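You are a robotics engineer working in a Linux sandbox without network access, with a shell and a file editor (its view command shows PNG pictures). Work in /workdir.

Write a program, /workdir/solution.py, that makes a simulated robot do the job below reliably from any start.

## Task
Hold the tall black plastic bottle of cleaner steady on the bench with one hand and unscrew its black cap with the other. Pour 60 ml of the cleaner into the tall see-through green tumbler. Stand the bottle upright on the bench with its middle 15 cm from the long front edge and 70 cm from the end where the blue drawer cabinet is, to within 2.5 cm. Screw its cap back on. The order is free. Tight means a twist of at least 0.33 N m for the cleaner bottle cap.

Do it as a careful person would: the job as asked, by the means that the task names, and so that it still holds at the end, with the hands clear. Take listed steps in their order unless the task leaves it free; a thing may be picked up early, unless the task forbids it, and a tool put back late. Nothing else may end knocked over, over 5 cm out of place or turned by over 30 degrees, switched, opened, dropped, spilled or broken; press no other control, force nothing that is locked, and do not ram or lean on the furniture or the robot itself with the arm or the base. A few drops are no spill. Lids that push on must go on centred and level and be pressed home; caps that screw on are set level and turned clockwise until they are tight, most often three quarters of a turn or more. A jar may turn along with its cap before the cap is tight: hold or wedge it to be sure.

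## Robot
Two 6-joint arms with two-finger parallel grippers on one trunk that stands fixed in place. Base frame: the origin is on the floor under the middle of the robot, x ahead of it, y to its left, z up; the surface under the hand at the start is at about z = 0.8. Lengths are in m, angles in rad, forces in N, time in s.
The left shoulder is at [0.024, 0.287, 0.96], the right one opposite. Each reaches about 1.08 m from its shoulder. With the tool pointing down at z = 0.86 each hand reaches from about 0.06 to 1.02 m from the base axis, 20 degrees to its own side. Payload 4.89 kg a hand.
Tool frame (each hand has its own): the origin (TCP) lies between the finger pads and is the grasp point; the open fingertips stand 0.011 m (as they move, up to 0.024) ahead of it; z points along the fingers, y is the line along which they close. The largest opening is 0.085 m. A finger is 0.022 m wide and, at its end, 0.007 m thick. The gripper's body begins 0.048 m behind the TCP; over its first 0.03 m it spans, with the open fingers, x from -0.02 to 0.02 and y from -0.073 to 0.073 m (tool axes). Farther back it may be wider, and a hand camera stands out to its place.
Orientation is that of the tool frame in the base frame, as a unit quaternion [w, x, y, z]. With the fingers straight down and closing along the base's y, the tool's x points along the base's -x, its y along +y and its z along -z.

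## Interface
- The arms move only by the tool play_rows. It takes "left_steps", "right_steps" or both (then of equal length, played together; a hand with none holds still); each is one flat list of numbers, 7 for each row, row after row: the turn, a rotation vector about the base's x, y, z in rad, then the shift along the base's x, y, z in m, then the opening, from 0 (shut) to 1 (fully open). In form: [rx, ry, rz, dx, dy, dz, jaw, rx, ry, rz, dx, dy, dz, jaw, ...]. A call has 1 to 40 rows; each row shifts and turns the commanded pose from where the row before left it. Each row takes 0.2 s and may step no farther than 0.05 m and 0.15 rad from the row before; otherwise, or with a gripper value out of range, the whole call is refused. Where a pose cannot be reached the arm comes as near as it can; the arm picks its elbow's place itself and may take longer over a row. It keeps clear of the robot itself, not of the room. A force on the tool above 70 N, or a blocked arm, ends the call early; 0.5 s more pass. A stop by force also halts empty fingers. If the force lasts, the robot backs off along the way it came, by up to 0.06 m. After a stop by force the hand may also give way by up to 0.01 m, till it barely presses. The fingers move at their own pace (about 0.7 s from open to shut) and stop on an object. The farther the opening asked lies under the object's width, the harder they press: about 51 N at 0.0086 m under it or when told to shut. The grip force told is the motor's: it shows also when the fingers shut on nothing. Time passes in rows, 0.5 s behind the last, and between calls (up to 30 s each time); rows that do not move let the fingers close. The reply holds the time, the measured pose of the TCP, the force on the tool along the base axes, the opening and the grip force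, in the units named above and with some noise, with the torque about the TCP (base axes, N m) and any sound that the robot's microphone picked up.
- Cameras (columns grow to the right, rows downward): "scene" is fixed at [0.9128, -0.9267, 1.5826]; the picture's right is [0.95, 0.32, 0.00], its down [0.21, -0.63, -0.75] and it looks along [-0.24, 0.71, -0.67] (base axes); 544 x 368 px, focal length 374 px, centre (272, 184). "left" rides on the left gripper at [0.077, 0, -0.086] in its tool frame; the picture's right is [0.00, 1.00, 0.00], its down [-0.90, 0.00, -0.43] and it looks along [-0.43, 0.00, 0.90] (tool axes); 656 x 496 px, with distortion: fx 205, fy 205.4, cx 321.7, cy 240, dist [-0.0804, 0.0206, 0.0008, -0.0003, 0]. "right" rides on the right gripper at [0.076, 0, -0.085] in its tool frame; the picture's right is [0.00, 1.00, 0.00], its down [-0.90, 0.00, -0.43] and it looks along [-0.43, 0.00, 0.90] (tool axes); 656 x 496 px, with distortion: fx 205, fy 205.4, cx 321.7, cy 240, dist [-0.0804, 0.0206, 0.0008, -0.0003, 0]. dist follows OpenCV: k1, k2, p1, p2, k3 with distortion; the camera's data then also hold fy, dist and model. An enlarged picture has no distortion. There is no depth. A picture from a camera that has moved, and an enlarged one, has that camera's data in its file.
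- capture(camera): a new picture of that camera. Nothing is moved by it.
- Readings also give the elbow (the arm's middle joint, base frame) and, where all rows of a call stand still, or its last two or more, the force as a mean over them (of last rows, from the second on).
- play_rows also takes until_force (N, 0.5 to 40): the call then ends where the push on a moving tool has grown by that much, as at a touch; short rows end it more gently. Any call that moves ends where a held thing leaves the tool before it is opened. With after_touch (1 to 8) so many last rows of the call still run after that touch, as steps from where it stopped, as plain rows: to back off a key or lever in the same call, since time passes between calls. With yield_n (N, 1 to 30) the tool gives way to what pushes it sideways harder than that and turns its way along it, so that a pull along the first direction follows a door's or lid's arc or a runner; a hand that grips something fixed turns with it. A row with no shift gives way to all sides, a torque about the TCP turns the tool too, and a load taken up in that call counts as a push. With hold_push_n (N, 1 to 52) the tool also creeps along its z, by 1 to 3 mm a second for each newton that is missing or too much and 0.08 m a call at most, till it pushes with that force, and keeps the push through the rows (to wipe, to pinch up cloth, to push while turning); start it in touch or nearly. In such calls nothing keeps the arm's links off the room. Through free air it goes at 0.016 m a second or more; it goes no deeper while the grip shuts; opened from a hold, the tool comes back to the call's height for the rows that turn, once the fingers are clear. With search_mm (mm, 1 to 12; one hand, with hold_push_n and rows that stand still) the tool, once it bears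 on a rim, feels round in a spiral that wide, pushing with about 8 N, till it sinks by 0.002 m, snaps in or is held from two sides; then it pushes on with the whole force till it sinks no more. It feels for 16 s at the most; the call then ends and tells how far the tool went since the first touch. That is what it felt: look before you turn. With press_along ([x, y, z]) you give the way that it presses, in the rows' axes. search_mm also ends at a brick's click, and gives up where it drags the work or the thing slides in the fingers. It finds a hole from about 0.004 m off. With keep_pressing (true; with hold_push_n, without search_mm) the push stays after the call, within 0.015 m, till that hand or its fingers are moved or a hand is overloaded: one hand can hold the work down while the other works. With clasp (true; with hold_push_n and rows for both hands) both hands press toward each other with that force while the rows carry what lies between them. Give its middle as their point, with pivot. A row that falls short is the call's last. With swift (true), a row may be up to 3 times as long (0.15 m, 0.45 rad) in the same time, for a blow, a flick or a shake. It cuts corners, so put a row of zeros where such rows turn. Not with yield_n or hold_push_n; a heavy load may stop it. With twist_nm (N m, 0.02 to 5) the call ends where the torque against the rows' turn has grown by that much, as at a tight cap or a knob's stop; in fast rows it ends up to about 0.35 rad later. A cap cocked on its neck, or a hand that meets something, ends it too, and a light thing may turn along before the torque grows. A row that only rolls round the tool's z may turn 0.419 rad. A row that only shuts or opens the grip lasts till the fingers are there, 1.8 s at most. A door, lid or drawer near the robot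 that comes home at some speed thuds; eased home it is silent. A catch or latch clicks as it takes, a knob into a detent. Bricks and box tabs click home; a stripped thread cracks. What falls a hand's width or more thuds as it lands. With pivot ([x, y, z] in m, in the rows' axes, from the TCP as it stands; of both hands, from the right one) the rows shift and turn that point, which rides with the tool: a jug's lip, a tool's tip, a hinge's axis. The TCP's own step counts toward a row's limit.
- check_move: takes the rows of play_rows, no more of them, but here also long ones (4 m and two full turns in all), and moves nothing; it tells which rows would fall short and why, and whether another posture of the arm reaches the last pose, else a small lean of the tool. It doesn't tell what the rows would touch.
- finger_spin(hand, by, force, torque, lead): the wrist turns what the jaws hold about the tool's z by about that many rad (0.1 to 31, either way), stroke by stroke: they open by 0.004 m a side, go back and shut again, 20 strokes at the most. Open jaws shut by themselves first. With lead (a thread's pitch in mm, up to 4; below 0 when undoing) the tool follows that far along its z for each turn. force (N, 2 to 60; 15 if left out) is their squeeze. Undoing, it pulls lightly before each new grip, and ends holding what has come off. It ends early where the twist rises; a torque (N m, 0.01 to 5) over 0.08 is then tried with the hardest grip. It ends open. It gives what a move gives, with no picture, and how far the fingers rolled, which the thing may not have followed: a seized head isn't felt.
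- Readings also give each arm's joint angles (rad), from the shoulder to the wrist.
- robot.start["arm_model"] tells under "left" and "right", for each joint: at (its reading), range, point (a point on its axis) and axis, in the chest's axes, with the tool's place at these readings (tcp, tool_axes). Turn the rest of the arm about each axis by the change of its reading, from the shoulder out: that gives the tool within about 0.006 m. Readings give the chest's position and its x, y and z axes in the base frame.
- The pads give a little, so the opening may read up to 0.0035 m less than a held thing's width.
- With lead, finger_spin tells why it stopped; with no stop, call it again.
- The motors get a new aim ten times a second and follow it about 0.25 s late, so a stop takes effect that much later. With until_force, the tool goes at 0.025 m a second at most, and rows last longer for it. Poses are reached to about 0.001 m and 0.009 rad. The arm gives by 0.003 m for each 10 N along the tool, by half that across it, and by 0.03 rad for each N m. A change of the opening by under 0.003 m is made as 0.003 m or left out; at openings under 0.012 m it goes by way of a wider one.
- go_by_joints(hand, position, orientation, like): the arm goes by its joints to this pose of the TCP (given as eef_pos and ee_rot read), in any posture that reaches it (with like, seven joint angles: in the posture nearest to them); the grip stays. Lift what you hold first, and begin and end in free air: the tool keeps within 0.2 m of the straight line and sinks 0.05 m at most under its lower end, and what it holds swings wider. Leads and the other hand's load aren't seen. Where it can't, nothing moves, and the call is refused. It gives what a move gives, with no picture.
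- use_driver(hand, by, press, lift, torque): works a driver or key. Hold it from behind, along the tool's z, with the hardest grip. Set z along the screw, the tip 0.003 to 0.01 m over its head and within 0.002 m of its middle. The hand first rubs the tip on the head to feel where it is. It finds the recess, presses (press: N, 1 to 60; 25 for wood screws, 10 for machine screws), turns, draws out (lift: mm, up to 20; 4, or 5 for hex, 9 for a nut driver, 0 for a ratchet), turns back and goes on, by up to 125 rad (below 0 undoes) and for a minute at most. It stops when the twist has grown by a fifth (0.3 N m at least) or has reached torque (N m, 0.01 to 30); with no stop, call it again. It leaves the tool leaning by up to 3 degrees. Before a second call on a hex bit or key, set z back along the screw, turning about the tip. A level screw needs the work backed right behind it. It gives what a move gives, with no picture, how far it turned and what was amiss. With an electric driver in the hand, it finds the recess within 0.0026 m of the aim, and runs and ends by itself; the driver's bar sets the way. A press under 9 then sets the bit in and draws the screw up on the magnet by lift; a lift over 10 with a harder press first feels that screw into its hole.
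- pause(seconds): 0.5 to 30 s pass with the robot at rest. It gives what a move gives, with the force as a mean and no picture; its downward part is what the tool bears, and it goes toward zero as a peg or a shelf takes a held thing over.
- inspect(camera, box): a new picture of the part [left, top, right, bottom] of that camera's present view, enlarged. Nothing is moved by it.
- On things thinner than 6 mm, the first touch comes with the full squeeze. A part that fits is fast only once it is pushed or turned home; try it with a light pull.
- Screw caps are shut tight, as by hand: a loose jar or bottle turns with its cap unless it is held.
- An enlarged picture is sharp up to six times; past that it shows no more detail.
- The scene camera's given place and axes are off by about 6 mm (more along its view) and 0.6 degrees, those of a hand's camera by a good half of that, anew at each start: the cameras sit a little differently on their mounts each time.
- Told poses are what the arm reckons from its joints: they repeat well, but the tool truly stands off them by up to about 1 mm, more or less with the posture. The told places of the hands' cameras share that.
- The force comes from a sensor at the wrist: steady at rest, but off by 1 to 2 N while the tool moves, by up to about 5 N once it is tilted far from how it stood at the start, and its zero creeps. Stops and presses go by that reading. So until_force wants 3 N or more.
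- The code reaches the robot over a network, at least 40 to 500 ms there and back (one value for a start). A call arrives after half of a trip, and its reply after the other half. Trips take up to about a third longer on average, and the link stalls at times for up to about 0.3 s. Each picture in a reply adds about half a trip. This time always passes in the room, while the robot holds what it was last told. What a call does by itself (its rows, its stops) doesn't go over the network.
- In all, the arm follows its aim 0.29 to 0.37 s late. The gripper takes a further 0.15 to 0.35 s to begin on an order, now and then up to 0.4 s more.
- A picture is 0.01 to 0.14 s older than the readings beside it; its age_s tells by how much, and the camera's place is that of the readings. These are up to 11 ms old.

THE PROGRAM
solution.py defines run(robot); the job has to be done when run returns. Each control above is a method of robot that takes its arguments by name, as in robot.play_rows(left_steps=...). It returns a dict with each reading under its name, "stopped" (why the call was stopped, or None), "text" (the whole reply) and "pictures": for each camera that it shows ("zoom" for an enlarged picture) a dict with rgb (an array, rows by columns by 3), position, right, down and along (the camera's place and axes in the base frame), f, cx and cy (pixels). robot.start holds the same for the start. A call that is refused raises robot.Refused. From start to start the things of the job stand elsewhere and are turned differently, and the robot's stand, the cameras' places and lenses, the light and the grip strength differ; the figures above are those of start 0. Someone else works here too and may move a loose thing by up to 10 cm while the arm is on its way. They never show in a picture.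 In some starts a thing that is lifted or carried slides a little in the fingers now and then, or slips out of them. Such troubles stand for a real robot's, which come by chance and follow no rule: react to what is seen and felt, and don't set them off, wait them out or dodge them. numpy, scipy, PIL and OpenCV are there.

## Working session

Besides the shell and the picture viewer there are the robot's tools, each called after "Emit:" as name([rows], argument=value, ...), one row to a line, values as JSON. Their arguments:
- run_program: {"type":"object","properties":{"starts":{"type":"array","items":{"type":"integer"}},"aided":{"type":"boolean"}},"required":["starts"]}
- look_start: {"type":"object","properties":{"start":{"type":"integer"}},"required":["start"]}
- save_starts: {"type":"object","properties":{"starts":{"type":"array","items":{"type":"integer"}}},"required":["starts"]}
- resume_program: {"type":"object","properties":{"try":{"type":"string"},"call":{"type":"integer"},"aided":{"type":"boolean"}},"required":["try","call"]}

Start 0 reads:
time_s: 0.0
left_eef_pos: [0.5391, 0.1535, 1.1309]
left_ee_rot: [0.0, 0.0, 1.0, 0.0]
left_ft_force: [0.0, 0.0, 0.0]
left_torque: [0.0, 0.0, 0.0]
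left_width: 0.0853
left_finger_force: 0.0
left_joint angles: [0.26, 0.094, 0.0, 1.503, 1.597, 1.571, 0.262]
left_elbow: [0.0972, 0.403, 1.3828]
right_eef_pos: [0.5518, -0.216, 1.186]
right_ee_rot: [-0.002, 0.0, 1.0, 0.001]
right_ft_force: [0.0, 0.0, 0.0]
right_torque: [0.0, 0.0, 0.0]
right_width: 0.0853
right_finger_force: 0.1
right_joint angles: [0.138, 0.063, 0.0, 1.396, 1.456, 1.569, 0.138]
right_elbow: [0.0851, -0.409, 1.384]
chest position: [0.0, -0.0001, 0.9601]
chest axes: [[1.0, -0.0002, 0.0], [0.0002, 1.0, 0.0], [0.0, 0.0, 1.0]]
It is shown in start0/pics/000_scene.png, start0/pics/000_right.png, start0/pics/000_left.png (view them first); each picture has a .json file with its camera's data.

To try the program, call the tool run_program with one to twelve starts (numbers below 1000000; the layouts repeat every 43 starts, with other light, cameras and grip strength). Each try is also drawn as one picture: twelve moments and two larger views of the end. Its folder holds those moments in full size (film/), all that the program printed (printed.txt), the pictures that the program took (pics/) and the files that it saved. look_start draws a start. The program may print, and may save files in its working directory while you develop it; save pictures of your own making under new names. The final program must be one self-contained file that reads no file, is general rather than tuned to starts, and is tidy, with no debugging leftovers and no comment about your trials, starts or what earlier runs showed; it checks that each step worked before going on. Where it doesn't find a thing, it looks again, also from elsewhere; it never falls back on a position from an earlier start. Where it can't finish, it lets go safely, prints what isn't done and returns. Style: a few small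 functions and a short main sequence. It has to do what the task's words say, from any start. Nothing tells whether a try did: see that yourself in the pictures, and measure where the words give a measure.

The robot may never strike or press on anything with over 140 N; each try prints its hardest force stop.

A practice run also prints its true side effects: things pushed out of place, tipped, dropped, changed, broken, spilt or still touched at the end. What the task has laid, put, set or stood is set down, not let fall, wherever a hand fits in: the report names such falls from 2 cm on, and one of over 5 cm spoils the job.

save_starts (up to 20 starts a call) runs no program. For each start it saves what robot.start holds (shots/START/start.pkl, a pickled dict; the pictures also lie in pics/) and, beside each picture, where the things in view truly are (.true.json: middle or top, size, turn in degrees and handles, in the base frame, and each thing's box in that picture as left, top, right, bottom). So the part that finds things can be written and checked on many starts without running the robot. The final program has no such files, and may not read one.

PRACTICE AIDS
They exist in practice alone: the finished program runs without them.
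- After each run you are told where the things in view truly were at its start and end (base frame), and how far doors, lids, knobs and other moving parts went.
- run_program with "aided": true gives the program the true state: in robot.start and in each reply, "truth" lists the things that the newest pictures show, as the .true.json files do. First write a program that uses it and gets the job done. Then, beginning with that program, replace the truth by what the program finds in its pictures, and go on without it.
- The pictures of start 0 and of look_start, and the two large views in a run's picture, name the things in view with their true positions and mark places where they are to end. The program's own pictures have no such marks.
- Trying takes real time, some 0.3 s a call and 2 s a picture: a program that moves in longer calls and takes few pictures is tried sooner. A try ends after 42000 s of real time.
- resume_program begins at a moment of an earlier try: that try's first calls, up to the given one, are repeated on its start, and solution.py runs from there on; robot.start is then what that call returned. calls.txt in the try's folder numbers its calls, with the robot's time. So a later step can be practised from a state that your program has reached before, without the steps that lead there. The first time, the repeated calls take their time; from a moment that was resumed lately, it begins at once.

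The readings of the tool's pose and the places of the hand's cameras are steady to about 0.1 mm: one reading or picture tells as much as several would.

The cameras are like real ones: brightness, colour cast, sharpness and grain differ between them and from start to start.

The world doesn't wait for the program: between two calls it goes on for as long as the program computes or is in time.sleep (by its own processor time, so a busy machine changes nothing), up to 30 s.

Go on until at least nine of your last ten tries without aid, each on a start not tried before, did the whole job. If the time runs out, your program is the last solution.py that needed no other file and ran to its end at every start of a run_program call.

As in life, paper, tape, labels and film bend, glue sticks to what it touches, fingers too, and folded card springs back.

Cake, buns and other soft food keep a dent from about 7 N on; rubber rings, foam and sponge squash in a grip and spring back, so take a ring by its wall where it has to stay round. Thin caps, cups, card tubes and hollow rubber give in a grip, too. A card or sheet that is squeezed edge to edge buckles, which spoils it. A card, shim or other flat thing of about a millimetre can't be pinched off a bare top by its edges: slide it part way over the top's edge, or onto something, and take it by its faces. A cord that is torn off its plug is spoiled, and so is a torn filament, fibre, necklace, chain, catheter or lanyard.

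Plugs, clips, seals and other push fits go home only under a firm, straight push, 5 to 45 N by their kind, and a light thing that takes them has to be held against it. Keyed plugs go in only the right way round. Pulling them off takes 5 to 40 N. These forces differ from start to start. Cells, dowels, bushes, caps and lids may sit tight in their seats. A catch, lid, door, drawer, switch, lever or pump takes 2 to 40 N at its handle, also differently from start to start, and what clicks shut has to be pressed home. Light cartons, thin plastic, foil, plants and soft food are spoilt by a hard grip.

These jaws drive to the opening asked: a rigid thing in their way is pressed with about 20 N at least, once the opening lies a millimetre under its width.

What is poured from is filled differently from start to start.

```bash
cd /workdir; ls -laR . | head -50; cat start0/pics/*.json; nproc; free -g
```

```text
.:
total 16
drwxr-xr-x  4 agent agent 4096 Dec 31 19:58 .
drwxr-xr-x 22 root  root  4096 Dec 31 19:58 ..
drwxr-xr-x  2 agent agent 4096 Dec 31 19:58 pics
drwxr-xr-x  3 agent agent 4096 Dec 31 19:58 start0

./pics:
total 8
drwxr-xr-x 2 agent agent 4096 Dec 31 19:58 .
drwxr-xr-x 4 agent agent 4096 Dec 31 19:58 ..

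./start0:
total 12
drwxr-xr-x 3 agent agent 4096 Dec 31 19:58 .
drwxr-xr-x 4 agent agent 4096 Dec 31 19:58 ..
drwxr-xr-x 2 agent agent 4096 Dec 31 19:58 pics

./start0/pics:
total 1140
drwxr-xr-x 2 agent agent   4096 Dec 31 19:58 .
drwxr-xr-x 3 agent agent   4096 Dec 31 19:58 ..
-rw-r--r-- 1 agent agent    273 Jan  1  1970 000_left.json
-rw-r--r-- 1 agent agent 382046 Jan  1  1970 000_left.png
-rw-r--r-- 1 agent agent    275 Jan  1  1970 000_right.json
-rw-r--r-- 1 agent agent 452193 Jan  1  1970 000_right.png
-rw-r--r-- 1 agent agent    198 Jan  1  1970 000_scene.json
-rw-r--r-- 1 agent agent 304168 Jan  1  1970 000_scene.png
{"position": [0.4629, 0.1538, 1.2174], "right": [-0.0006, 1.0, -0.0003], "down": [0.9025, 0.0007, 0.4307], "along": [0.4307, -0.0, -0.9025], "f": 205.0, "cx": 321.7, "cy": 240.0, "fy": 205.4, "dist": [-0.0804, 0.0206, 0.0008, -0.0003, 0], "model": "radial", "age_s": 0.027}{"position": [0.4752, -0.2158, 1.2706], "right": [0.0002, 1.0, 0.0015], "down": [0.9034, -0.0009, 0.4287], "along": [0.4287, 0.0013, -0.9034], "f": 205.0, "cx": 321.7, "cy": 240.0, "fy": 205.4, "dist": [-0.0804, 0.0206, 0.0008, -0.0003, 0], "model": "radial", "age_s": 0.023}{"position": [0.9128, -0.9267, 1.5826], "right": [0.9468, 0.3217, 0.0], "down": [0.2145, -0.6314, -0.7452], "along": [-0.2397, 0.7056, -0.6669], "f": 373.9, "cx": 272.0, "cy": 184.0, "age_s": 0.022}2
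               total        used        free      shared  buff/cache   available
Mem:               3           0           3           0           0           3
Swap:              0           0           0
```

View /workdir/start0/pics/000_scene.png

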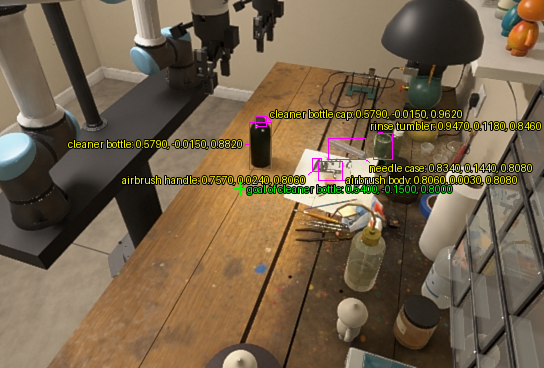

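View /workdir/start0/pics/000_right.png

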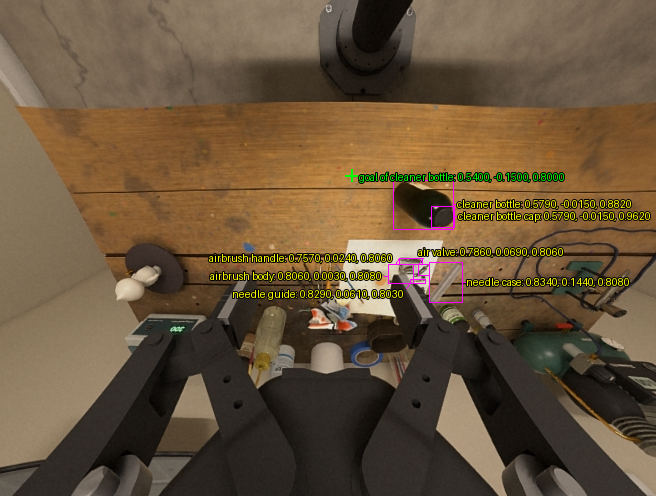

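View /workdir/start0/pics/000_left.png

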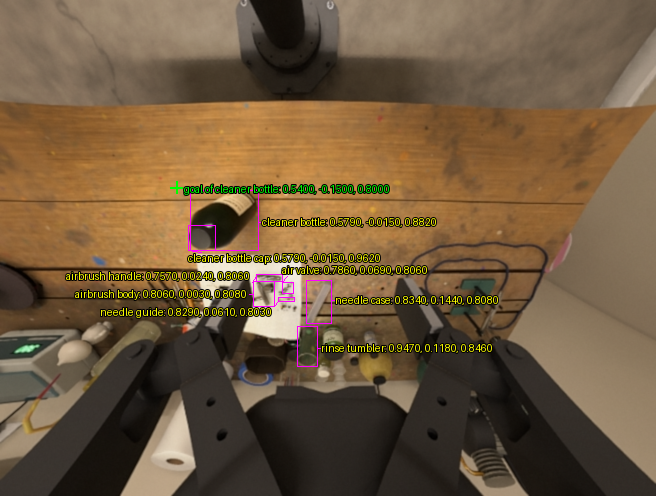

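Emit:
save_starts(starts=[0,1,2,3,4,5,6,7,8,9,10,11,12,13,14,15,16,17,18,19])

```text
shots/0: start.pkl, pics/000_scene.true.json, pics/000_right.true.json, pics/000_left.true.json
shots/1: start.pkl, pics/000_scene.true.json, pics/000_right.true.json, pics/000_left.true.json
shots/2: start.pkl, pics/000_scene.true.json, pics/000_right.true.json, pics/000_left.true.json
shots/3: start.pkl, pics/000_scene.true.json, pics/000_right.true.json, pics/000_left.true.json
shots/4: start.pkl, pics/000_scene.true.json, pics/000_right.true.json, pics/000_left.true.json
shots/5: start.pkl, pics/000_scene.true.json, pics/000_right.true.json, pics/000_left.true.json
shots/6: start.pkl, pics/000_scene.true.json, pics/000_right.true.json, pics/000_left.true.json
shots/7: start.pkl, pics/000_scene.true.json, pics/000_right.true.json, pics/000_left.true.json
shots/8: start.pkl, pics/000_scene.true.json, pics/000_right.true.json, pics/000_left.true.json
shots/9: start.pkl, pics/000_scene.true.json, pics/000_right.true.json, pics/000_left.true.json
shots/10: start.pkl, pics/000_scene.true.json, pics/000_right.true.json, pics/000_left.true.json
shots/11: start.pkl, pics/000_scene.true.json, pics/000_right.true.json, pics/000_left.true.json
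shots/12: start.pkl, pics/000_scene.true.json, pics/000_right.true.json, pics/000_left.true.json
shots/13: start.pkl, pics/000_scene.true.json, pics/000_right.true.json, pics/000_left.true.json
shots/14: start.pkl, pics/000_scene.true.json, pics/000_right.true.json, pics/000_left.true.json
shots/15: start.pkl, pics/000_scene.true.json, pics/000_right.true.json, pics/000_left.true.json
shots/16: start.pkl, pics/000_scene.true.json, pics/000_right.true.json, pics/000_left.true.json
shots/17: start.pkl, pics/000_scene.true.json, pics/000_right.true.json, pics/000_left.true.json
shots/18: start.pkl, pics/000_scene.true.json, pics/000_right.true.json, pics/000_left.true.json
shots/19: start.pkl, pics/000_scene.true.json, pics/000_right.true.json, pics/000_left.true.json
```

Emit:
look_start(start=1)

```text
time_s: 0.0
left_eef_pos: [0.5969, 0.3117, 1.123]
left_ee_rot: [-0.001, -0.001, 1.0, -0.001]
left_ft_force: [0.0, 0.0, 0.0]
left_torque: [0.0, 0.0, 0.0]
left_width: 0.0852
left_finger_force: 0.0
left_joint angles: [-0.049, 0.094, 0.0, 1.522, 1.614, 1.569, -0.047]
left_elbow: [0.1002, 0.415, 1.383]
right_eef_pos: [0.5003, -0.2532, 1.2192]
right_ee_rot: [-0.001, 0.0, 1.0, 0.0]
right_ft_force: [0.0, 0.0, 0.0]
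right_torque: [0.0, 0.0, 0.0]
right_width: 0.0852
right_finger_force: 0.1
right_joint angles: [0.073, -0.077, 0.0, 1.449, 1.37, 1.571, 0.073]
right_elbow: [0.0269, -0.415, 1.3841]
chest position: [0.0002, 0.0001, 0.9601]
chest axes: [[1.0, -0.0002, 0.0], [0.0002, 1.0, 0.0], [0.0, 0.0, 1.0]]
pictures: runs/002_start1/pics/000_scene.png, runs/002_start1/pics/000_right.png, runs/002_start1/pics/000_left.png
```

Emit:
save_starts(starts=[20,21,22,23,24,25,26,27,28,29,30,31,32,33,34,35,36,37,38,39])

```text
shots/20: start.pkl, pics/000_scene.true.json, pics/000_right.true.json, pics/000_left.true.json
shots/21: start.pkl, pics/000_scene.true.json, pics/000_right.true.json, pics/000_left.true.json
shots/22: start.pkl, pics/000_scene.true.json, pics/000_right.true.json, pics/000_left.true.json
shots/23: start.pkl, pics/000_scene.true.json, pics/000_right.true.json, pics/000_left.true.json
shots/24: start.pkl, pics/000_scene.true.json, pics/000_right.true.json, pics/000_left.true.json
shots/25: start.pkl, pics/000_scene.true.json, pics/000_right.true.json, pics/000_left.true.json
shots/26: start.pkl, pics/000_scene.true.json, pics/000_right.true.json, pics/000_left.true.json
shots/27: start.pkl, pics/000_scene.true.json, pics/000_right.true.json, pics/000_left.true.json
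shots/28: start.pkl, pics/000_scene.true.json, pics/000_right.true.json, pics/000_left.true.json
shots/29: start.pkl, pics/000_scene.true.json, pics/000_right.true.json, pics/000_left.true.json
shots/30: start.pkl, pics/000_scene.true.json, pics/000_right.true.json, pics/000_left.true.json
shots/31: start.pkl, pics/000_scene.true.json, pics/000_right.true.json, pics/000_left.true.json
shots/32: start.pkl, pics/000_scene.true.json, pics/000_right.true.json, pics/000_left.true.json
shots/33: start.pkl, pics/000_scene.true.json, pics/000_right.true.json, pics/000_left.true.json
shots/34: start.pkl, pics/000_scene.true.json, pics/000_right.true.json, pics/000_left.true.json
shots/35: start.pkl, pics/000_scene.true.json, pics/000_right.true.json, pics/000_left.true.json
shots/36: start.pkl, pics/000_scene.true.json, pics/000_right.true.json, pics/000_left.true.json
shots/37: start.pkl, pics/000_scene.true.json, pics/000_right.true.json, pics/000_left.true.json
shots/38: start.pkl, pics/000_scene.true.json, pics/000_right.true.json, pics/000_left.true.json
shots/39: start.pkl, pics/000_scene.true.json, pics/000_right.true.json, pics/000_left.true.json
```

```bash
cd /workdir; cat shots/0/pics/000_scene.true.json; echo; cat shots/0/pics/000_left.true.json; echo; python3 -c "
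import pickle
s=pickle.load(open('shots/0/start.pkl','rb'))
for k,v in s.items():
    if k=='pictures':
        for c,p in v.items(): print(c,{a:(b if a!='rgb' else b.shape) for a,b in p.items()})
    else: print(k,':',v)
"; python3 -V; pip list 2>/dev/null
```

```text
{"time_s": 0.0, "things": [{"name": "cleaner bottle", "centre": [0.579, -0.015, 0.882], "size": [0.068, 0.068, 0.165], "yaw": -36.0, "tilt": 0, "foot_top_z": [0.8, 0.965], "box": [249, 122, 271, 169]}, {"name": "rinse tumbler", "centre": [0.947, 0.118, 0.846], "size": [0.049, 0.049, 0.092], "yaw": -90.0, "tilt": 0, "foot_top_z": [0.8, 0.892], "box": [373, 133, 392, 159]}, {"name": "front bench strip", "top": [0.53, -0.05, 0.8], "size": [1.1, 0.25], "yaw": -90.0}, {"name": "cleaner bottle cap", "centre": [0.579, -0.015, 0.962], "size": [0.032, 0.032, 0.013], "yaw": -36.0, "tilt": 0, "foot_top_z": [0.955, 0.968], "box": [255, 116, 266, 126]}, {"name": "airbrush handle", "centre": [0.757, 0.024, 0.806], "size": [0.012, 0.012, 0.062], "yaw": -6.0, "tilt": 92, "foot_top_z": [0.799, 0.813], "box": [312, 158, 321, 171]}, {"name": "air valve", "centre": [0.786, 0.069, 0.806], "size": [0.011, 0.011, 0.036], "yaw": 51.0, "tilt": 89, "foot_top_z": [0.8, 0.812]}, {"name": "needle case", "centre": [0.834, 0.144, 0.808], "size": [0.019, 0.016, 0.136], "yaw": 69.0, "tilt": 90, "foot_top_z": [0.8, 0.816], "box": [328, 138, 365, 159]}, {"name": "airbrush body", "centre": [0.806, 0.003, 0.808], "size": [0.065, 0.024, 0.074], "yaw": 101.0, "tilt": 91, "foot_top_z": [0.792, 0.825], "box": [318, 161, 342, 180]}, {"name": "needle guide", "centre": [0.829, 0.061, 0.803], "size": [0.006, 0.005, 0.043], "yaw": -174.0, "tilt": 90, "foot_top_z": [0.8, 0.806]}]}
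{"time_s": 0.0, "things": [{"name": "cleaner bottle", "centre": [0.579, -0.015, 0.882], "size": [0.068, 0.068, 0.165], "yaw": -36.0, "tilt": 0, "foot_top_z": [0.8, 0.965], "box": [190, 190, 258, 250]}, {"name": "rinse tumbler", "centre": [0.947, 0.118, 0.846], "size": [0.049, 0.049, 0.092], "yaw": -90.0, "tilt": 0, "foot_top_z": [0.8, 0.892], "box": [297, 326, 317, 366]}, {"name": "front bench strip", "top": [0.53, -0.05, 0.8], "size": [1.1, 0.25], "yaw": -90.0}, {"name": "cleaner bottle cap", "centre": [0.579, -0.015, 0.962], "size": [0.032, 0.032, 0.013], "yaw": -36.0, "tilt": 0, "foot_top_z": [0.955, 0.968], "box": [188, 225, 215, 250]}, {"name": "airbrush handle", "centre": [0.757, 0.024, 0.806], "size": [0.012, 0.012, 0.062], "yaw": -6.0, "tilt": 92, "foot_top_z": [0.799, 0.813], "box": [256, 274, 282, 281]}, {"name": "air valve", "centre": [0.786, 0.069, 0.806], "size": [0.011, 0.011, 0.036], "yaw": 51.0, "tilt": 89, "foot_top_z": [0.8, 0.812], "box": [282, 282, 293, 293]}, {"name": "needle case", "centre": [0.834, 0.144, 0.808], "size": [0.019, 0.016, 0.136], "yaw": 69.0, "tilt": 90, "foot_top_z": [0.8, 0.816], "box": [306, 280, 331, 323]}, {"name": "airbrush body", "centre": [0.806, 0.003, 0.808], "size": [0.065, 0.024, 0.074], "yaw": 101.0, "tilt": 91, "foot_top_z": [0.792, 0.825], "box": [253, 281, 274, 306]}, {"name": "needle guide", "centre": [0.829, 0.061, 0.803], "size": [0.006, 0.005, 0.043], "yaw": -174.0, "tilt": 90, "foot_top_z": [0.8, 0.806], "box": [278, 297, 294, 301]}]}
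stopped : None
text : time_s: 0.0
left_eef_pos: [0.5391, 0.1535, 1.1309]
left_ee_rot: [0.0, 0.0, 1.0, 0.0]
left_ft_force: [0.0, 0.0, 0.0]
left_torque: [0.0, 0.0, 0.0]
left_width: 0.0853
left_finger_force: 0.0
left_joint angles: [0.26, 0.094, 0.0, 1.503, 1.597, 1.571, 0.262]
left_elbow: [0.0972, 0.403, 1.3828]
right_eef_pos: [0.5518, -0.216, 1.186]
right_ee_rot: [-0.002, 0.0, 1.0, 0.001]
right_ft_force: [0.0, 0.0, 0.0]
right_torque: [0.0, 0.0, 0.0]
right_width: 0.0853
right_finger_force: 0.1
right_joint angles: [0.138, 0.063, 0.0, 1.396, 1.456, 1.569, 0.138]
right_elbow: [0.0851, -0.409, 1.384]
chest position: [0.0, -0.0001, 0.9601]
chest axes: [[1.0, -0.0002, 0.0], [0.0002, 1.0, 0.0], [0.0, 0.0, 1.0]]
time_s : 0.0
left_eef_pos : [0.5391, 0.1535, 1.1309]
left_ee_rot : [0.0, 0.0, 1.0, 0.0]
left_ft_force : [0.0, 0.0, 0.0]
left_torque : [0.0, 0.0, 0.0]
left_width : 0.0853
left_finger_force : 0.0
left_joint angles : [0.26, 0.094, 0.0, 1.503, 1.597, 1.571, 0.262]
left_elbow : [0.0972, 0.403, 1.3828]
right_eef_pos : [0.5518, -0.216, 1.186]
right_ee_rot : [-0.002, 0.0, 1.0, 0.001]
right_ft_force : [0.0, 0.0, 0.0]
right_torque : [0.0, 0.0, 0.0]
right_width : 0.0853
right_finger_force : 0.1
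right_joint angles : [0.138, 0.063, 0.0, 1.396, 1.456, 1.569, 0.138]
right_elbow : [0.0851, -0.409, 1.384]
chest position : [0.0, -0.0001, 0.9601]
chest axes : [[1.0, -0.0002, 0.0], [0.0002, 1.0, 0.0], [0.0, 0.0, 1.0]]
scene {'position': array([ 0.9128, -0.9267,  1.5826]), 'right': array([0.9468, 0.3217, 0.    ]), 'down': array([ 0.2145, -0.6314, -0.7452]), 'along': array([-0.2397,  0.7056, -0.6669]), 'f': 373.9, 'cx': 272.0, 'cy': 184.0, 'age_s': 0.022, 'rgb': (368, 544, 3)}
right {'position': array([ 0.4752, -0.2158,  1.2706]), 'right': array([2.0e-04, 1.0e+00, 1.5e-03]), 'down': array([ 9.034e-01, -9.000e-04,  4.287e-01]), 'along': array([ 0.4287,  0.0013, -0.9034]), 'f': 205.0, 'cx': 321.7, 'cy': 240.0, 'fy': 205.4, 'dist': array([-0.0804,  0.0206,  0.0008, -0.0003,  0.    ]), 'model': 'radial', 'age_s': 0.023, 'rgb': (496, 656, 3)}
left {'position': array([0.4629, 0.1538, 1.2174]), 'right': array([-6.e-04,  1.e+00, -3.e-04]), 'down': array([9.025e-01, 7.000e-04, 4.307e-01]), 'along': array([ 0.4307, -0.    , -0.9025]), 'f': 205.0, 'cx': 321.7, 'cy': 240.0, 'fy': 205.4, 'dist': array([-0.0804,  0.0206,  0.0008, -0.0003,  0.    ]), 'model': 'radial', 'age_s': 0.027, 'rgb': (496, 656, 3)}
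arm_model : {'left': {'at': [0.2604, 0.09372, 0.0, 1.50255, 1.59628, 1.57062, 0.26093], 'range': [[-2.96706, 2.96706], [-1.65806, 1.95477], [0.0, 0.0], [0.03491, 2.86234], [-1.15192, 4.76475], [-2.96706, 2.96706], [-3.05433, 3.05433]], 'point': [[0.06, 0.42, 0.0], [0.0245, 0.2867, 0.0], [0.0245, 0.2867, 0.0], [0.0966, 0.403, 0.4231], [0.4753, 0.3021, 0.4131], [0.4426, 0.1794, 0.4131], [0.5392, 0.1536, 0.3131]], 'axis': [[0.0, 0.0, -1.0], [0.2575, 0.9663, 0.0], [0.0, 0.0, 0.0], [0.2575, 0.9663, 0.0], [-0.2575, -0.9663, 0.0], [0.9663, -0.2575, -0.0001], [0.0001, 0.0002, 1.0]], 'slides': [False, False, False, False, False, False, False], 'tcp': [0.5392, 0.1536, 0.1711], 'tool_axes': [[-1.0, -0.0005, 0.0001], [-0.0005, 1.0, -0.0002], [-0.0001, -0.0002, -1.0]]}, 'right': {'at': [0.13806, 0.06213, 0.0, 1.39609, 1.4556, 1.56905, 0.1384], 'range': [[-2.96706, 2.96706], [-1.65806, 1.95477], [0.0, 0.0], [0.03491, 2.86234], [-1.15192, 4.76475], [-2.96706, 2.96706], [-3.05433, 3.05433]], 'point': [[0.06, -0.42, 0.0], [0.041, -0.2833, 0.0], [0.041, -0.2833, 0.0], [0.0852, -0.4094, 0.4242], [0.471, -0.3558, 0.4682], [0.4535, -0.23, 0.4682], [0.5523, -0.2161, 0.368]], 'axis': [[0.0, 0.0, 1.0], [-0.1377, 0.9905, 0.0], [0.0, 0.0, 0.0], [-0.1377, 0.9905, 0.0], [0.1377, -0.9905, 0.0], [-0.9905, -0.1377, 0.0025], [-0.0027, 0.0013, -1.0]], 'slides': [False, False, False, False, False, False, False], 'tcp': [0.5519, -0.2159, 0.226], 'tool_axes': [[-1.0, 0.0002, 0.0027], [0.0002, 1.0, 0.0013], [-0.0027, 0.0013, -1.0]]}}
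Python 3.13.15
```

View /workdir/runs/002_start1/pics/000_scene.png

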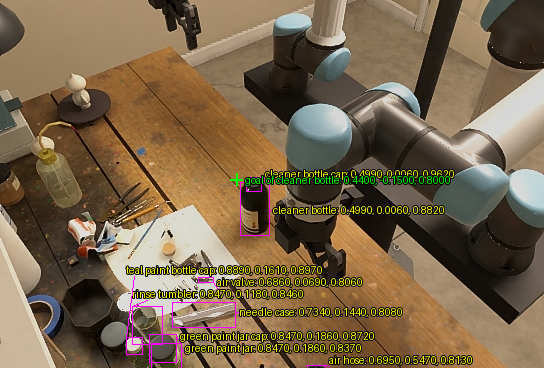

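Emit:
save_starts(starts=[40,41,42,43,44,45,86,87])

```text
shots/40: start.pkl, pics/000_scene.true.json, pics/000_right.true.json, pics/000_left.true.json
shots/41: start.pkl, pics/000_scene.true.json, pics/000_right.true.json, pics/000_left.true.json
shots/42: start.pkl, pics/000_scene.true.json, pics/000_right.true.json, pics/000_left.true.json
shots/43: start.pkl, pics/000_scene.true.json, pics/000_right.true.json, pics/000_left.true.json
shots/44: start.pkl, pics/000_scene.true.json, pics/000_right.true.json, pics/000_left.true.json
shots/45: start.pkl, pics/000_scene.true.json, pics/000_right.true.json, pics/000_left.true.json
shots/86: start.pkl, pics/000_scene.true.json, pics/000_right.true.json, pics/000_left.true.json
shots/87: start.pkl, pics/000_scene.true.json, pics/000_right.true.json, pics/000_left.true.json
```

```bash
cd /workdir; cat > tab.py <<'E'
import json,glob,pickle,os,numpy as np
def truth(s):
    T={}
    for f in glob.glob(f'shots/{s}/pics/*.true.json'):
        for t in json.load(open(f))['things']: T.setdefault(t['name'],t)
    return T
if __name__=='__main__':
  names={}
  for s in sorted(int(x) for x in os.listdir('shots')):
    T=truth(s); st=pickle.load(open(f'shots/{s}/start.pkl','rb'))
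    for n in T: names[n]=names.get(n,0)+1
    b=T.get('cleaner bottle',{});t=T.get('rinse tumbler',{});f=T.get('front bench strip',{})
    print(s,b.get('centre'),b.get('size'),b.get('yaw'),'|',t.get('centre'),t.get('size'),'|',f.get('top'),f.get('yaw'),f.get('size'),'|',st['pictures']['scene']['position'].round(2), round(st['pictures']['scene']['f']),st['left_eef_pos'][2],st['chest position'])
  print(names)
E
python3 tab.py
```

```text
0 [0.579, -0.015, 0.882] [0.068, 0.068, 0.165] -36.0 | [0.947, 0.118, 0.846] [0.049, 0.049, 0.092] | [0.53, -0.05, 0.8] -90.0 [1.1, 0.25] | [ 0.91 -0.93  1.58] 374 1.1309 [0.0, -0.0001, 0.9601]
1 [0.499, 0.006, 0.882] [0.068, 0.068, 0.165] -171.0 | [0.847, 0.118, 0.846] [0.049, 0.049, 0.092] | [0.43, -0.05, 0.8] -90.0 [1.1, 0.25] | [0.88 0.61 1.79] 475 1.123 [0.0002, 0.0001, 0.9601]
2 [0.499, -0.116, 0.882] [0.068, 0.068, 0.165] 68.0 | [0.897, 0.018, 0.846] [0.049, 0.049, 0.092] | [0.48, -0.15, 0.8] -90.0 [1.1, 0.25] | [1.03 0.65 1.58] 506 1.1936 [-0.0001, -0.0, 0.96]
3 [0.587, 0.001, 0.882] [0.068, 0.068, 0.165] -118.0 | [0.947, 0.118, 0.846] [0.049, 0.049, 0.092] | [0.53, -0.05, 0.8] -90.0 [1.1, 0.25] | [0.51 0.88 1.56] 367 1.174 [-0.0001, 0.0002, 0.9601]
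4 [0.599, -0.034, 0.882] [0.068, 0.068, 0.165] -101.0 | [0.947, 0.069, 0.846] [0.049, 0.049, 0.092] | [0.53, -0.1, 0.8] -90.0 [1.1, 0.25] | [1.09 0.35 1.89] 468 1.1658 [0.0001, 0.0001, 0.96]
5 [0.507, -0.066, 0.882] [0.068, 0.068, 0.165] 151.0 | [0.897, 0.068, 0.846] [0.049, 0.049, 0.092] | [0.48, -0.1, 0.8] -90.0 [1.1, 0.25] | [0.95 1.08 1.74] 506 1.1792 [0.0001, 0.0, 0.9601]
6 [0.642, -0.103, 0.882] [0.068, 0.068, 0.165] 99.0 | [0.997, 0.018, 0.846] [0.049, 0.049, 0.092] | [0.58, -0.15, 0.8] -90.0 [1.1, 0.25] | [1.12 0.34 1.88] 481 1.1819 [-0.0001, 0.0001, 0.9601]
7 [0.498, 0.041, 0.882] [0.068, 0.068, 0.165] 84.0 | [0.847, 0.168, 0.846] [0.049, 0.049, 0.092] | [0.43, 0.0, 0.8] -90.0 [1.1, 0.25] | [ 0.91 -1.18  1.73] 506 1.164 [-0.0001, 0.0001, 0.9601]
8 [0.655, 0.065, 0.882] [0.068, 0.068, 0.165] 33.0 | [1.047, 0.168, 0.846] [0.049, 0.049, 0.092] | [0.63, 0.0, 0.8] -90.0 [1.1, 0.25] | [1.02 0.66 1.83] 414 1.2173 [-0.0001, 0.0, 0.9599]
9 [0.494, 0.089, 0.882] [0.068, 0.068, 0.165] -121.0 | [0.897, 0.219, 0.846] [0.049, 0.049, 0.092] | [0.48, 0.05, 0.8] -90.0 [1.1, 0.25] | [0.84 1.08 1.98] 506 1.1907 [-0.0001, 0.0001, 0.96]
10 [0.596, -0.084, 0.882] [0.068, 0.068, 0.165] 139.0 | [0.947, 0.019, 0.846] [0.049, 0.049, 0.092] | [0.53, -0.15, 0.8] -90.0 [1.1, 0.25] | [ 0.5  -1.27  1.9 ] 458 1.1233 [0.0, 0.0001, 0.96]
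11 [0.499, -0.01, 0.882] [0.068, 0.068, 0.165] -166.0 | [0.847, 0.118, 0.846] [0.049, 0.049, 0.092] | [0.43, -0.05, 0.8] -90.0 [1.1, 0.25] | [0.93 0.71 1.67] 499 1.1749 [0.0001, 0.0, 0.9601]
12 [0.494, 0.044, 0.882] [0.068, 0.068, 0.165] -79.0 | [0.897, 0.168, 0.846] [0.049, 0.049, 0.092] | [0.48, 0.0, 0.8] -90.0 [1.1, 0.25] | [0.62 1.25 1.72] 506 1.225 [0.0, -0.0001, 0.9599]
13 [0.534, -0.058, 0.882] [0.068, 0.068, 0.165] -96.0 | [0.947, 0.068, 0.846] [0.049, 0.049, 0.092] | [0.53, -0.1, 0.8] -90.0 [1.1, 0.25] | [1.1  0.61 2.17] 506 1.1526 [-0.0003, 0.0001, 0.9601]
14 [0.542, 0.08, 0.882] [0.068, 0.068, 0.165] 123.0 | [0.947, 0.219, 0.846] [0.049, 0.049, 0.092] | [0.53, 0.05, 0.8] -90.0 [1.1, 0.25] | [ 0.98 -0.79  1.61] 356 1.2067 [0.0002, -0.0002, 0.9599]
15 [0.471, -0.044, 0.882] [0.068, 0.068, 0.165] 39.0 | [0.847, 0.068, 0.846] [0.049, 0.049, 0.092] | [0.43, -0.1, 0.8] -90.0 [1.1, 0.25] | [ 0.44 -0.97  1.65] 332 1.1398 [-0.0, -0.0001, 0.96]
16 [0.551, -0.019, 0.882] [0.068, 0.068, 0.165] -149.0 | [0.947, 0.118, 0.846] [0.049, 0.049, 0.092] | [0.53, -0.05, 0.8] -90.0 [1.1, 0.25] | [0.86 0.74 2.19] 506 1.1273 [-0.0001, -0.0002, 0.96]
17 [0.502, 0.035, 0.882] [0.068, 0.068, 0.165] -148.0 | [0.847, 0.168, 0.846] [0.049, 0.049, 0.092] | [0.43, 0.0, 0.8] -90.0 [1.1, 0.25] | [1.01 0.62 1.76] 502 1.1625 [0.0, 0.0001, 0.9601]
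18 [0.536, 0.049, 0.882] [0.068, 0.068, 0.165] 130.0 | [0.897, 0.168, 0.846] [0.049, 0.049, 0.092] | [0.48, 0.0, 0.8] -90.0 [1.1, 0.25] | [0.79 0.91 1.55] 429 1.2077 [-0.0, 0.0001, 0.96]
19 [0.6, -0.11, 0.882] [0.068, 0.068, 0.165] -57.0 | [0.997, 0.018, 0.846] [0.049, 0.049, 0.092] | [0.58, -0.15, 0.8] -90.0 [1.1, 0.25] | [ 0.91 -1.02  1.62] 354 1.171 [0.0001, 0.0, 0.9601]
20 [0.57, -0.102, 0.882] [0.068, 0.068, 0.165] -74.0 | [0.947, 0.019, 0.846] [0.049, 0.049, 0.092] | [0.53, -0.15, 0.8] -90.0 [1.1, 0.25] | [ 1.07 -0.65  1.87] 392 1.1427 [-0.0001, 0.0001, 0.96]
21 [0.504, 0.068, 0.882] [0.068, 0.068, 0.165] 155.0 | [0.897, 0.168, 0.846] [0.049, 0.049, 0.092] | [0.48, 0.0, 0.8] -90.0 [1.1, 0.25] | [0.81 1.2  1.77] 506 1.17 [0.0, -0.0, 0.96]
22 [0.45, -0.04, 0.882] [0.068, 0.068, 0.165] 36.0 | [0.847, 0.068, 0.846] [0.049, 0.049, 0.092] | [0.43, -0.1, 0.8] -90.0 [1.1, 0.25] | [ 0.62 -1.04  1.55] 345 1.228 [0.0, -0.0, 0.9599]
23 [0.532, 0.094, 0.882] [0.068, 0.068, 0.165] 96.0 | [0.947, 0.218, 0.846] [0.049, 0.049, 0.092] | [0.53, 0.05, 0.8] -90.0 [1.1, 0.25] | [ 0.67 -0.76  1.73] 338 1.1625 [0.0, -0.0001, 0.9601]
24 [0.563, 0.006, 0.882] [0.068, 0.068, 0.165] -95.0 | [0.947, 0.119, 0.846] [0.049, 0.049, 0.092] | [0.53, -0.05, 0.8] -90.0 [1.1, 0.25] | [ 0.73 -0.99  1.53] 346 1.1348 [-0.0, 0.0, 0.96]
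25 [0.53, -0.058, 0.882] [0.068, 0.068, 0.165] -133.0 | [0.897, 0.068, 0.846] [0.049, 0.049, 0.092] | [0.48, -0.1, 0.8] -90.0 [1.1, 0.25] | [0.77 0.67 1.75] 431 1.2255 [-0.0001, -0.0001, 0.9599]
26 [0.474, -0.005, 0.882] [0.068, 0.068, 0.165] -35.0 | [0.847, 0.118, 0.846] [0.049, 0.049, 0.092] | [0.43, -0.05, 0.8] -90.0 [1.1, 0.25] | [ 0.09 -0.49  1.9 ] 377 1.2178 [-0.0, 0.0001, 0.96]
27 [0.498, -0.048, 0.882] [0.068, 0.068, 0.165] 179.0 | [0.847, 0.068, 0.846] [0.049, 0.049, 0.092] | [0.43, -0.1, 0.8] -90.0 [1.1, 0.25] | [0.91 0.76 1.55] 502 1.138 [0.0, -0.0001, 0.9598]
28 [0.48, -0.064, 0.882] [0.068, 0.068, 0.165] 55.0 | [0.897, 0.069, 0.846] [0.049, 0.049, 0.092] | [0.48, -0.1, 0.8] -90.0 [1.1, 0.25] | [ 0.93 -0.89  1.65] 352 1.2087 [-0.0001, 0.0001, 0.9601]
29 [0.542, 0.003, 0.882] [0.068, 0.068, 0.165] -90.0 | [0.897, 0.118, 0.846] [0.049, 0.049, 0.092] | [0.48, -0.05, 0.8] -90.0 [1.1, 0.25] | [0.1  0.77 1.53] 340 1.2275 [0.0001, -0.0, 0.96]
30 [0.504, -0.102, 0.882] [0.068, 0.068, 0.165] 132.0 | [0.847, 0.018, 0.846] [0.049, 0.049, 0.092] | [0.43, -0.15, 0.8] -90.0 [1.1, 0.25] | [0.88 0.63 1.69] 486 1.1379 [0.0002, -0.0002, 0.9599]
31 [0.534, -0.085, 0.882] [0.068, 0.068, 0.165] -41.0 | [0.897, 0.018, 0.846] [0.049, 0.049, 0.092] | [0.48, -0.15, 0.8] -90.0 [1.1, 0.25] | [ 0.67 -1.09  1.55] 345 1.2014 [-0.0001, -0.0001, 0.9599]
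32 [0.605, -0.007, 0.882] [0.068, 0.068, 0.165] 43.0 | [0.947, 0.119, 0.846] [0.049, 0.049, 0.092] | [0.53, -0.05, 0.8] -90.0 [1.1, 0.25] | [ 0.5  -0.94  1.62] 333 1.176 [-0.0, 0.0, 0.9603]
33 [0.505, -0.006, 0.882] [0.068, 0.068, 0.165] 131.0 | [0.897, 0.118, 0.846] [0.049, 0.049, 0.092] | [0.48, -0.05, 0.8] -90.0 [1.1, 0.25] | [1.04 1.09 1.75] 506 1.1249 [-0.0, 0.0001, 0.9601]
34 [0.621, -0.063, 0.882] [0.068, 0.068, 0.165] 172.0 | [0.997, 0.068, 0.846] [0.049, 0.049, 0.092] | [0.58, -0.1, 0.8] -90.0 [1.1, 0.25] | [1.09 0.65 1.67] 457 1.1865 [-0.0001, -0.0001, 0.9602]
35 [0.553, -0.032, 0.882] [0.068, 0.068, 0.165] 49.0 | [0.947, 0.069, 0.846] [0.049, 0.049, 0.092] | [0.53, -0.1, 0.8] -90.0 [1.1, 0.25] | [0.93 0.66 1.72] 436 1.1823 [-0.0001, 0.0, 0.9601]
36 [0.587, 0.089, 0.882] [0.068, 0.068, 0.165] -67.0 | [0.947, 0.218, 0.846] [0.049, 0.049, 0.092] | [0.53, 0.05, 0.8] -90.0 [1.1, 0.25] | [0.95 0.96 2.08] 506 1.1968 [0.0001, 0.0, 0.9599]
37 [0.465, -0.033, 0.882] [0.068, 0.068, 0.165] -166.0 | [0.847, 0.068, 0.846] [0.049, 0.049, 0.092] | [0.43, -0.1, 0.8] -90.0 [1.1, 0.25] | [-0.02 -1.2   1.75] 493 1.1399 [-0.0002, 0.0002, 0.96]
38 [0.649, 0.033, 0.882] [0.068, 0.068, 0.165] -137.0 | [1.047, 0.168, 0.846] [0.049, 0.049, 0.092] | [0.63, 0.0, 0.8] -90.0 [1.1, 0.25] | [ 0.21 -0.77  1.57] 380 1.1295 [0.0001, 0.0001, 0.96]
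39 [0.554, 0.069, 0.882] [0.068, 0.068, 0.165] -14.0 | [0.897, 0.168, 0.846] [0.049, 0.049, 0.092] | [0.48, 0.0, 0.8] -90.0 [1.1, 0.25] | [ 0.56 -1.2   1.8 ] 471 1.1943 [0.0001, -0.0, 0.9598]
40 [0.563, -0.018, 0.882] [0.068, 0.068, 0.165] 144.0 | [0.947, 0.118, 0.846] [0.049, 0.049, 0.092] | [0.53, -0.05, 0.8] -90.0 [1.1, 0.25] | [0.94 0.66 1.77] 443 1.2227 [0.0001, -0.0001, 0.96]
41 [0.564, 0.006, 0.882] [0.068, 0.068, 0.165] 147.0 | [0.947, 0.118, 0.846] [0.049, 0.049, 0.092] | [0.53, -0.05, 0.8] -90.0 [1.1, 0.25] | [0.19 0.76 1.58] 340 1.2119 [-0.0001, -0.0001, 0.9601]
42 [0.521, 0.035, 0.882] [0.068, 0.068, 0.165] 160.0 | [0.897, 0.168, 0.846] [0.049, 0.049, 0.092] | [0.48, 0.0, 0.8] -90.0 [1.1, 0.25] | [ 0.68 -0.81  1.72] 344 1.1505 [-0.0001, -0.0, 0.96]
43 [0.579, -0.015, 0.882] [0.068, 0.068, 0.165] -36.0 | [0.947, 0.118, 0.846] [0.049, 0.049, 0.092] | [0.53, -0.05, 0.8] -90.0 [1.1, 0.25] | [0.95 1.05 1.87] 506 1.1859 [0.0002, 0.0001, 0.96]
44 [0.499, 0.006, 0.882] [0.068, 0.068, 0.165] -171.0 | [0.847, 0.118, 0.846] [0.049, 0.049, 0.092] | [0.43, -0.05, 0.8] -90.0 [1.1, 0.25] | [0.81 0.78 1.65] 462 1.2148 [0.0001, -0.0001, 0.96]
45 [0.499, -0.116, 0.882] [0.068, 0.068, 0.165] 68.0 | [0.897, 0.019, 0.846] [0.049, 0.049, 0.092] | [0.48, -0.15, 0.8] -90.0 [1.1, 0.25] | [0.78 0.76 1.57] 387 1.188 [0.0002, 0.0, 0.9598]
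86 [0.579, -0.015, 0.882] [0.068, 0.068, 0.165] -36.0 | [0.947, 0.119, 0.846] [0.049, 0.049, 0.092] | [0.53, -0.05, 0.8] -90.0 [1.1, 0.25] | [1.04 0.64 1.74] 487 1.2182 [-0.0, -0.0001, 0.9601]
87 [0.499, 0.006, 0.882] [0.068, 0.068, 0.165] -171.0 | [0.847, 0.118, 0.846] [0.049, 0.049, 0.092] | [0.43, -0.05, 0.8] -90.0 [1.1, 0.25] | [ 1.01 -0.55  1.85] 411 1.1332 [0.0001, -0.0, 0.96]
{'cleaner bottle': 48, 'rinse tumbler': 48, 'front bench strip': 48, 'cleaner bottle cap': 48, 'airbrush handle': 10, 'air valve': 12, 'needle case': 14, 'airbrush body': 3, 'needle guide': 3, 'spray trigger': 8, 'whole airbrush': 5, 'blue paint bottle cap': 9, 'green paint jar cap': 9, 'regulator knob': 4, 'teal paint bottle cap': 5, 'blue paint bottle': 2, 'red paint bottle cap': 3, 'air hose': 3, 'green paint jar': 4, 'spout cap': 13, 'wooden clay tool': 14, 'sculpting spatula': 14, 'steel pick': 14, 'pliers handle': 11, 'pliers': 11, 'big cleaning brush': 12, 'wash bottle': 4, 'blue paintbrush': 3, 'small plastic cup': 5, 'small cleaning brush': 10, 'makeup sponge': 1, 'paper scrap': 3, 'airbrush stand': 1, 'soft side of the wash bottle': 3, 'unsanded toy head': 1, 'spring guide': 3}
```

```bash
cd /workdir; mkdir -p v; cat > mont.py <<'E'
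import sys,cv2,numpy as np
def mont(files,out,cols=3,scale=1.0,label=True):
    ims=[]
    for f in files:
        im=cv2.imread(f) if isinstance(f,str) else f
        im=cv2.resize(im,None,fx=scale,fy=scale,interpolation=cv2.INTER_CUBIC if scale>1 else cv2.INTER_AREA)
        if label and isinstance(f,str): cv2.putText(im,f[-32:],(3,12),0,0.4,(0,255,255),1)
        ims.append(im)
    h=max(i.shape[0] for i in ims);w=max(i.shape[1] for i in ims)
    rows=(len(ims)+cols-1)//cols
    M=np.zeros((rows*h,cols*w,3),np.uint8)
    for k,i in enumerate(ims): M[k//cols*h:k//cols*h+i.shape[0],k%cols*w:k%cols*w+i.shape[1]]=i
    cv2.imwrite(out,M)
if __name__=='__main__':
    mont(sys.argv[4:],sys.argv[1],int(sys.argv[2]),float(sys.argv[3]))
E
python3 mont.py v/a.png 3 1 shots/{0,2,3,5,7,8,10,26,29}/pics/000_scene.png; python3 mont.py v/b.png 2 1.4 shots/{0,8}/pics/000_{left,right}.png
```

```text
(no output)
```

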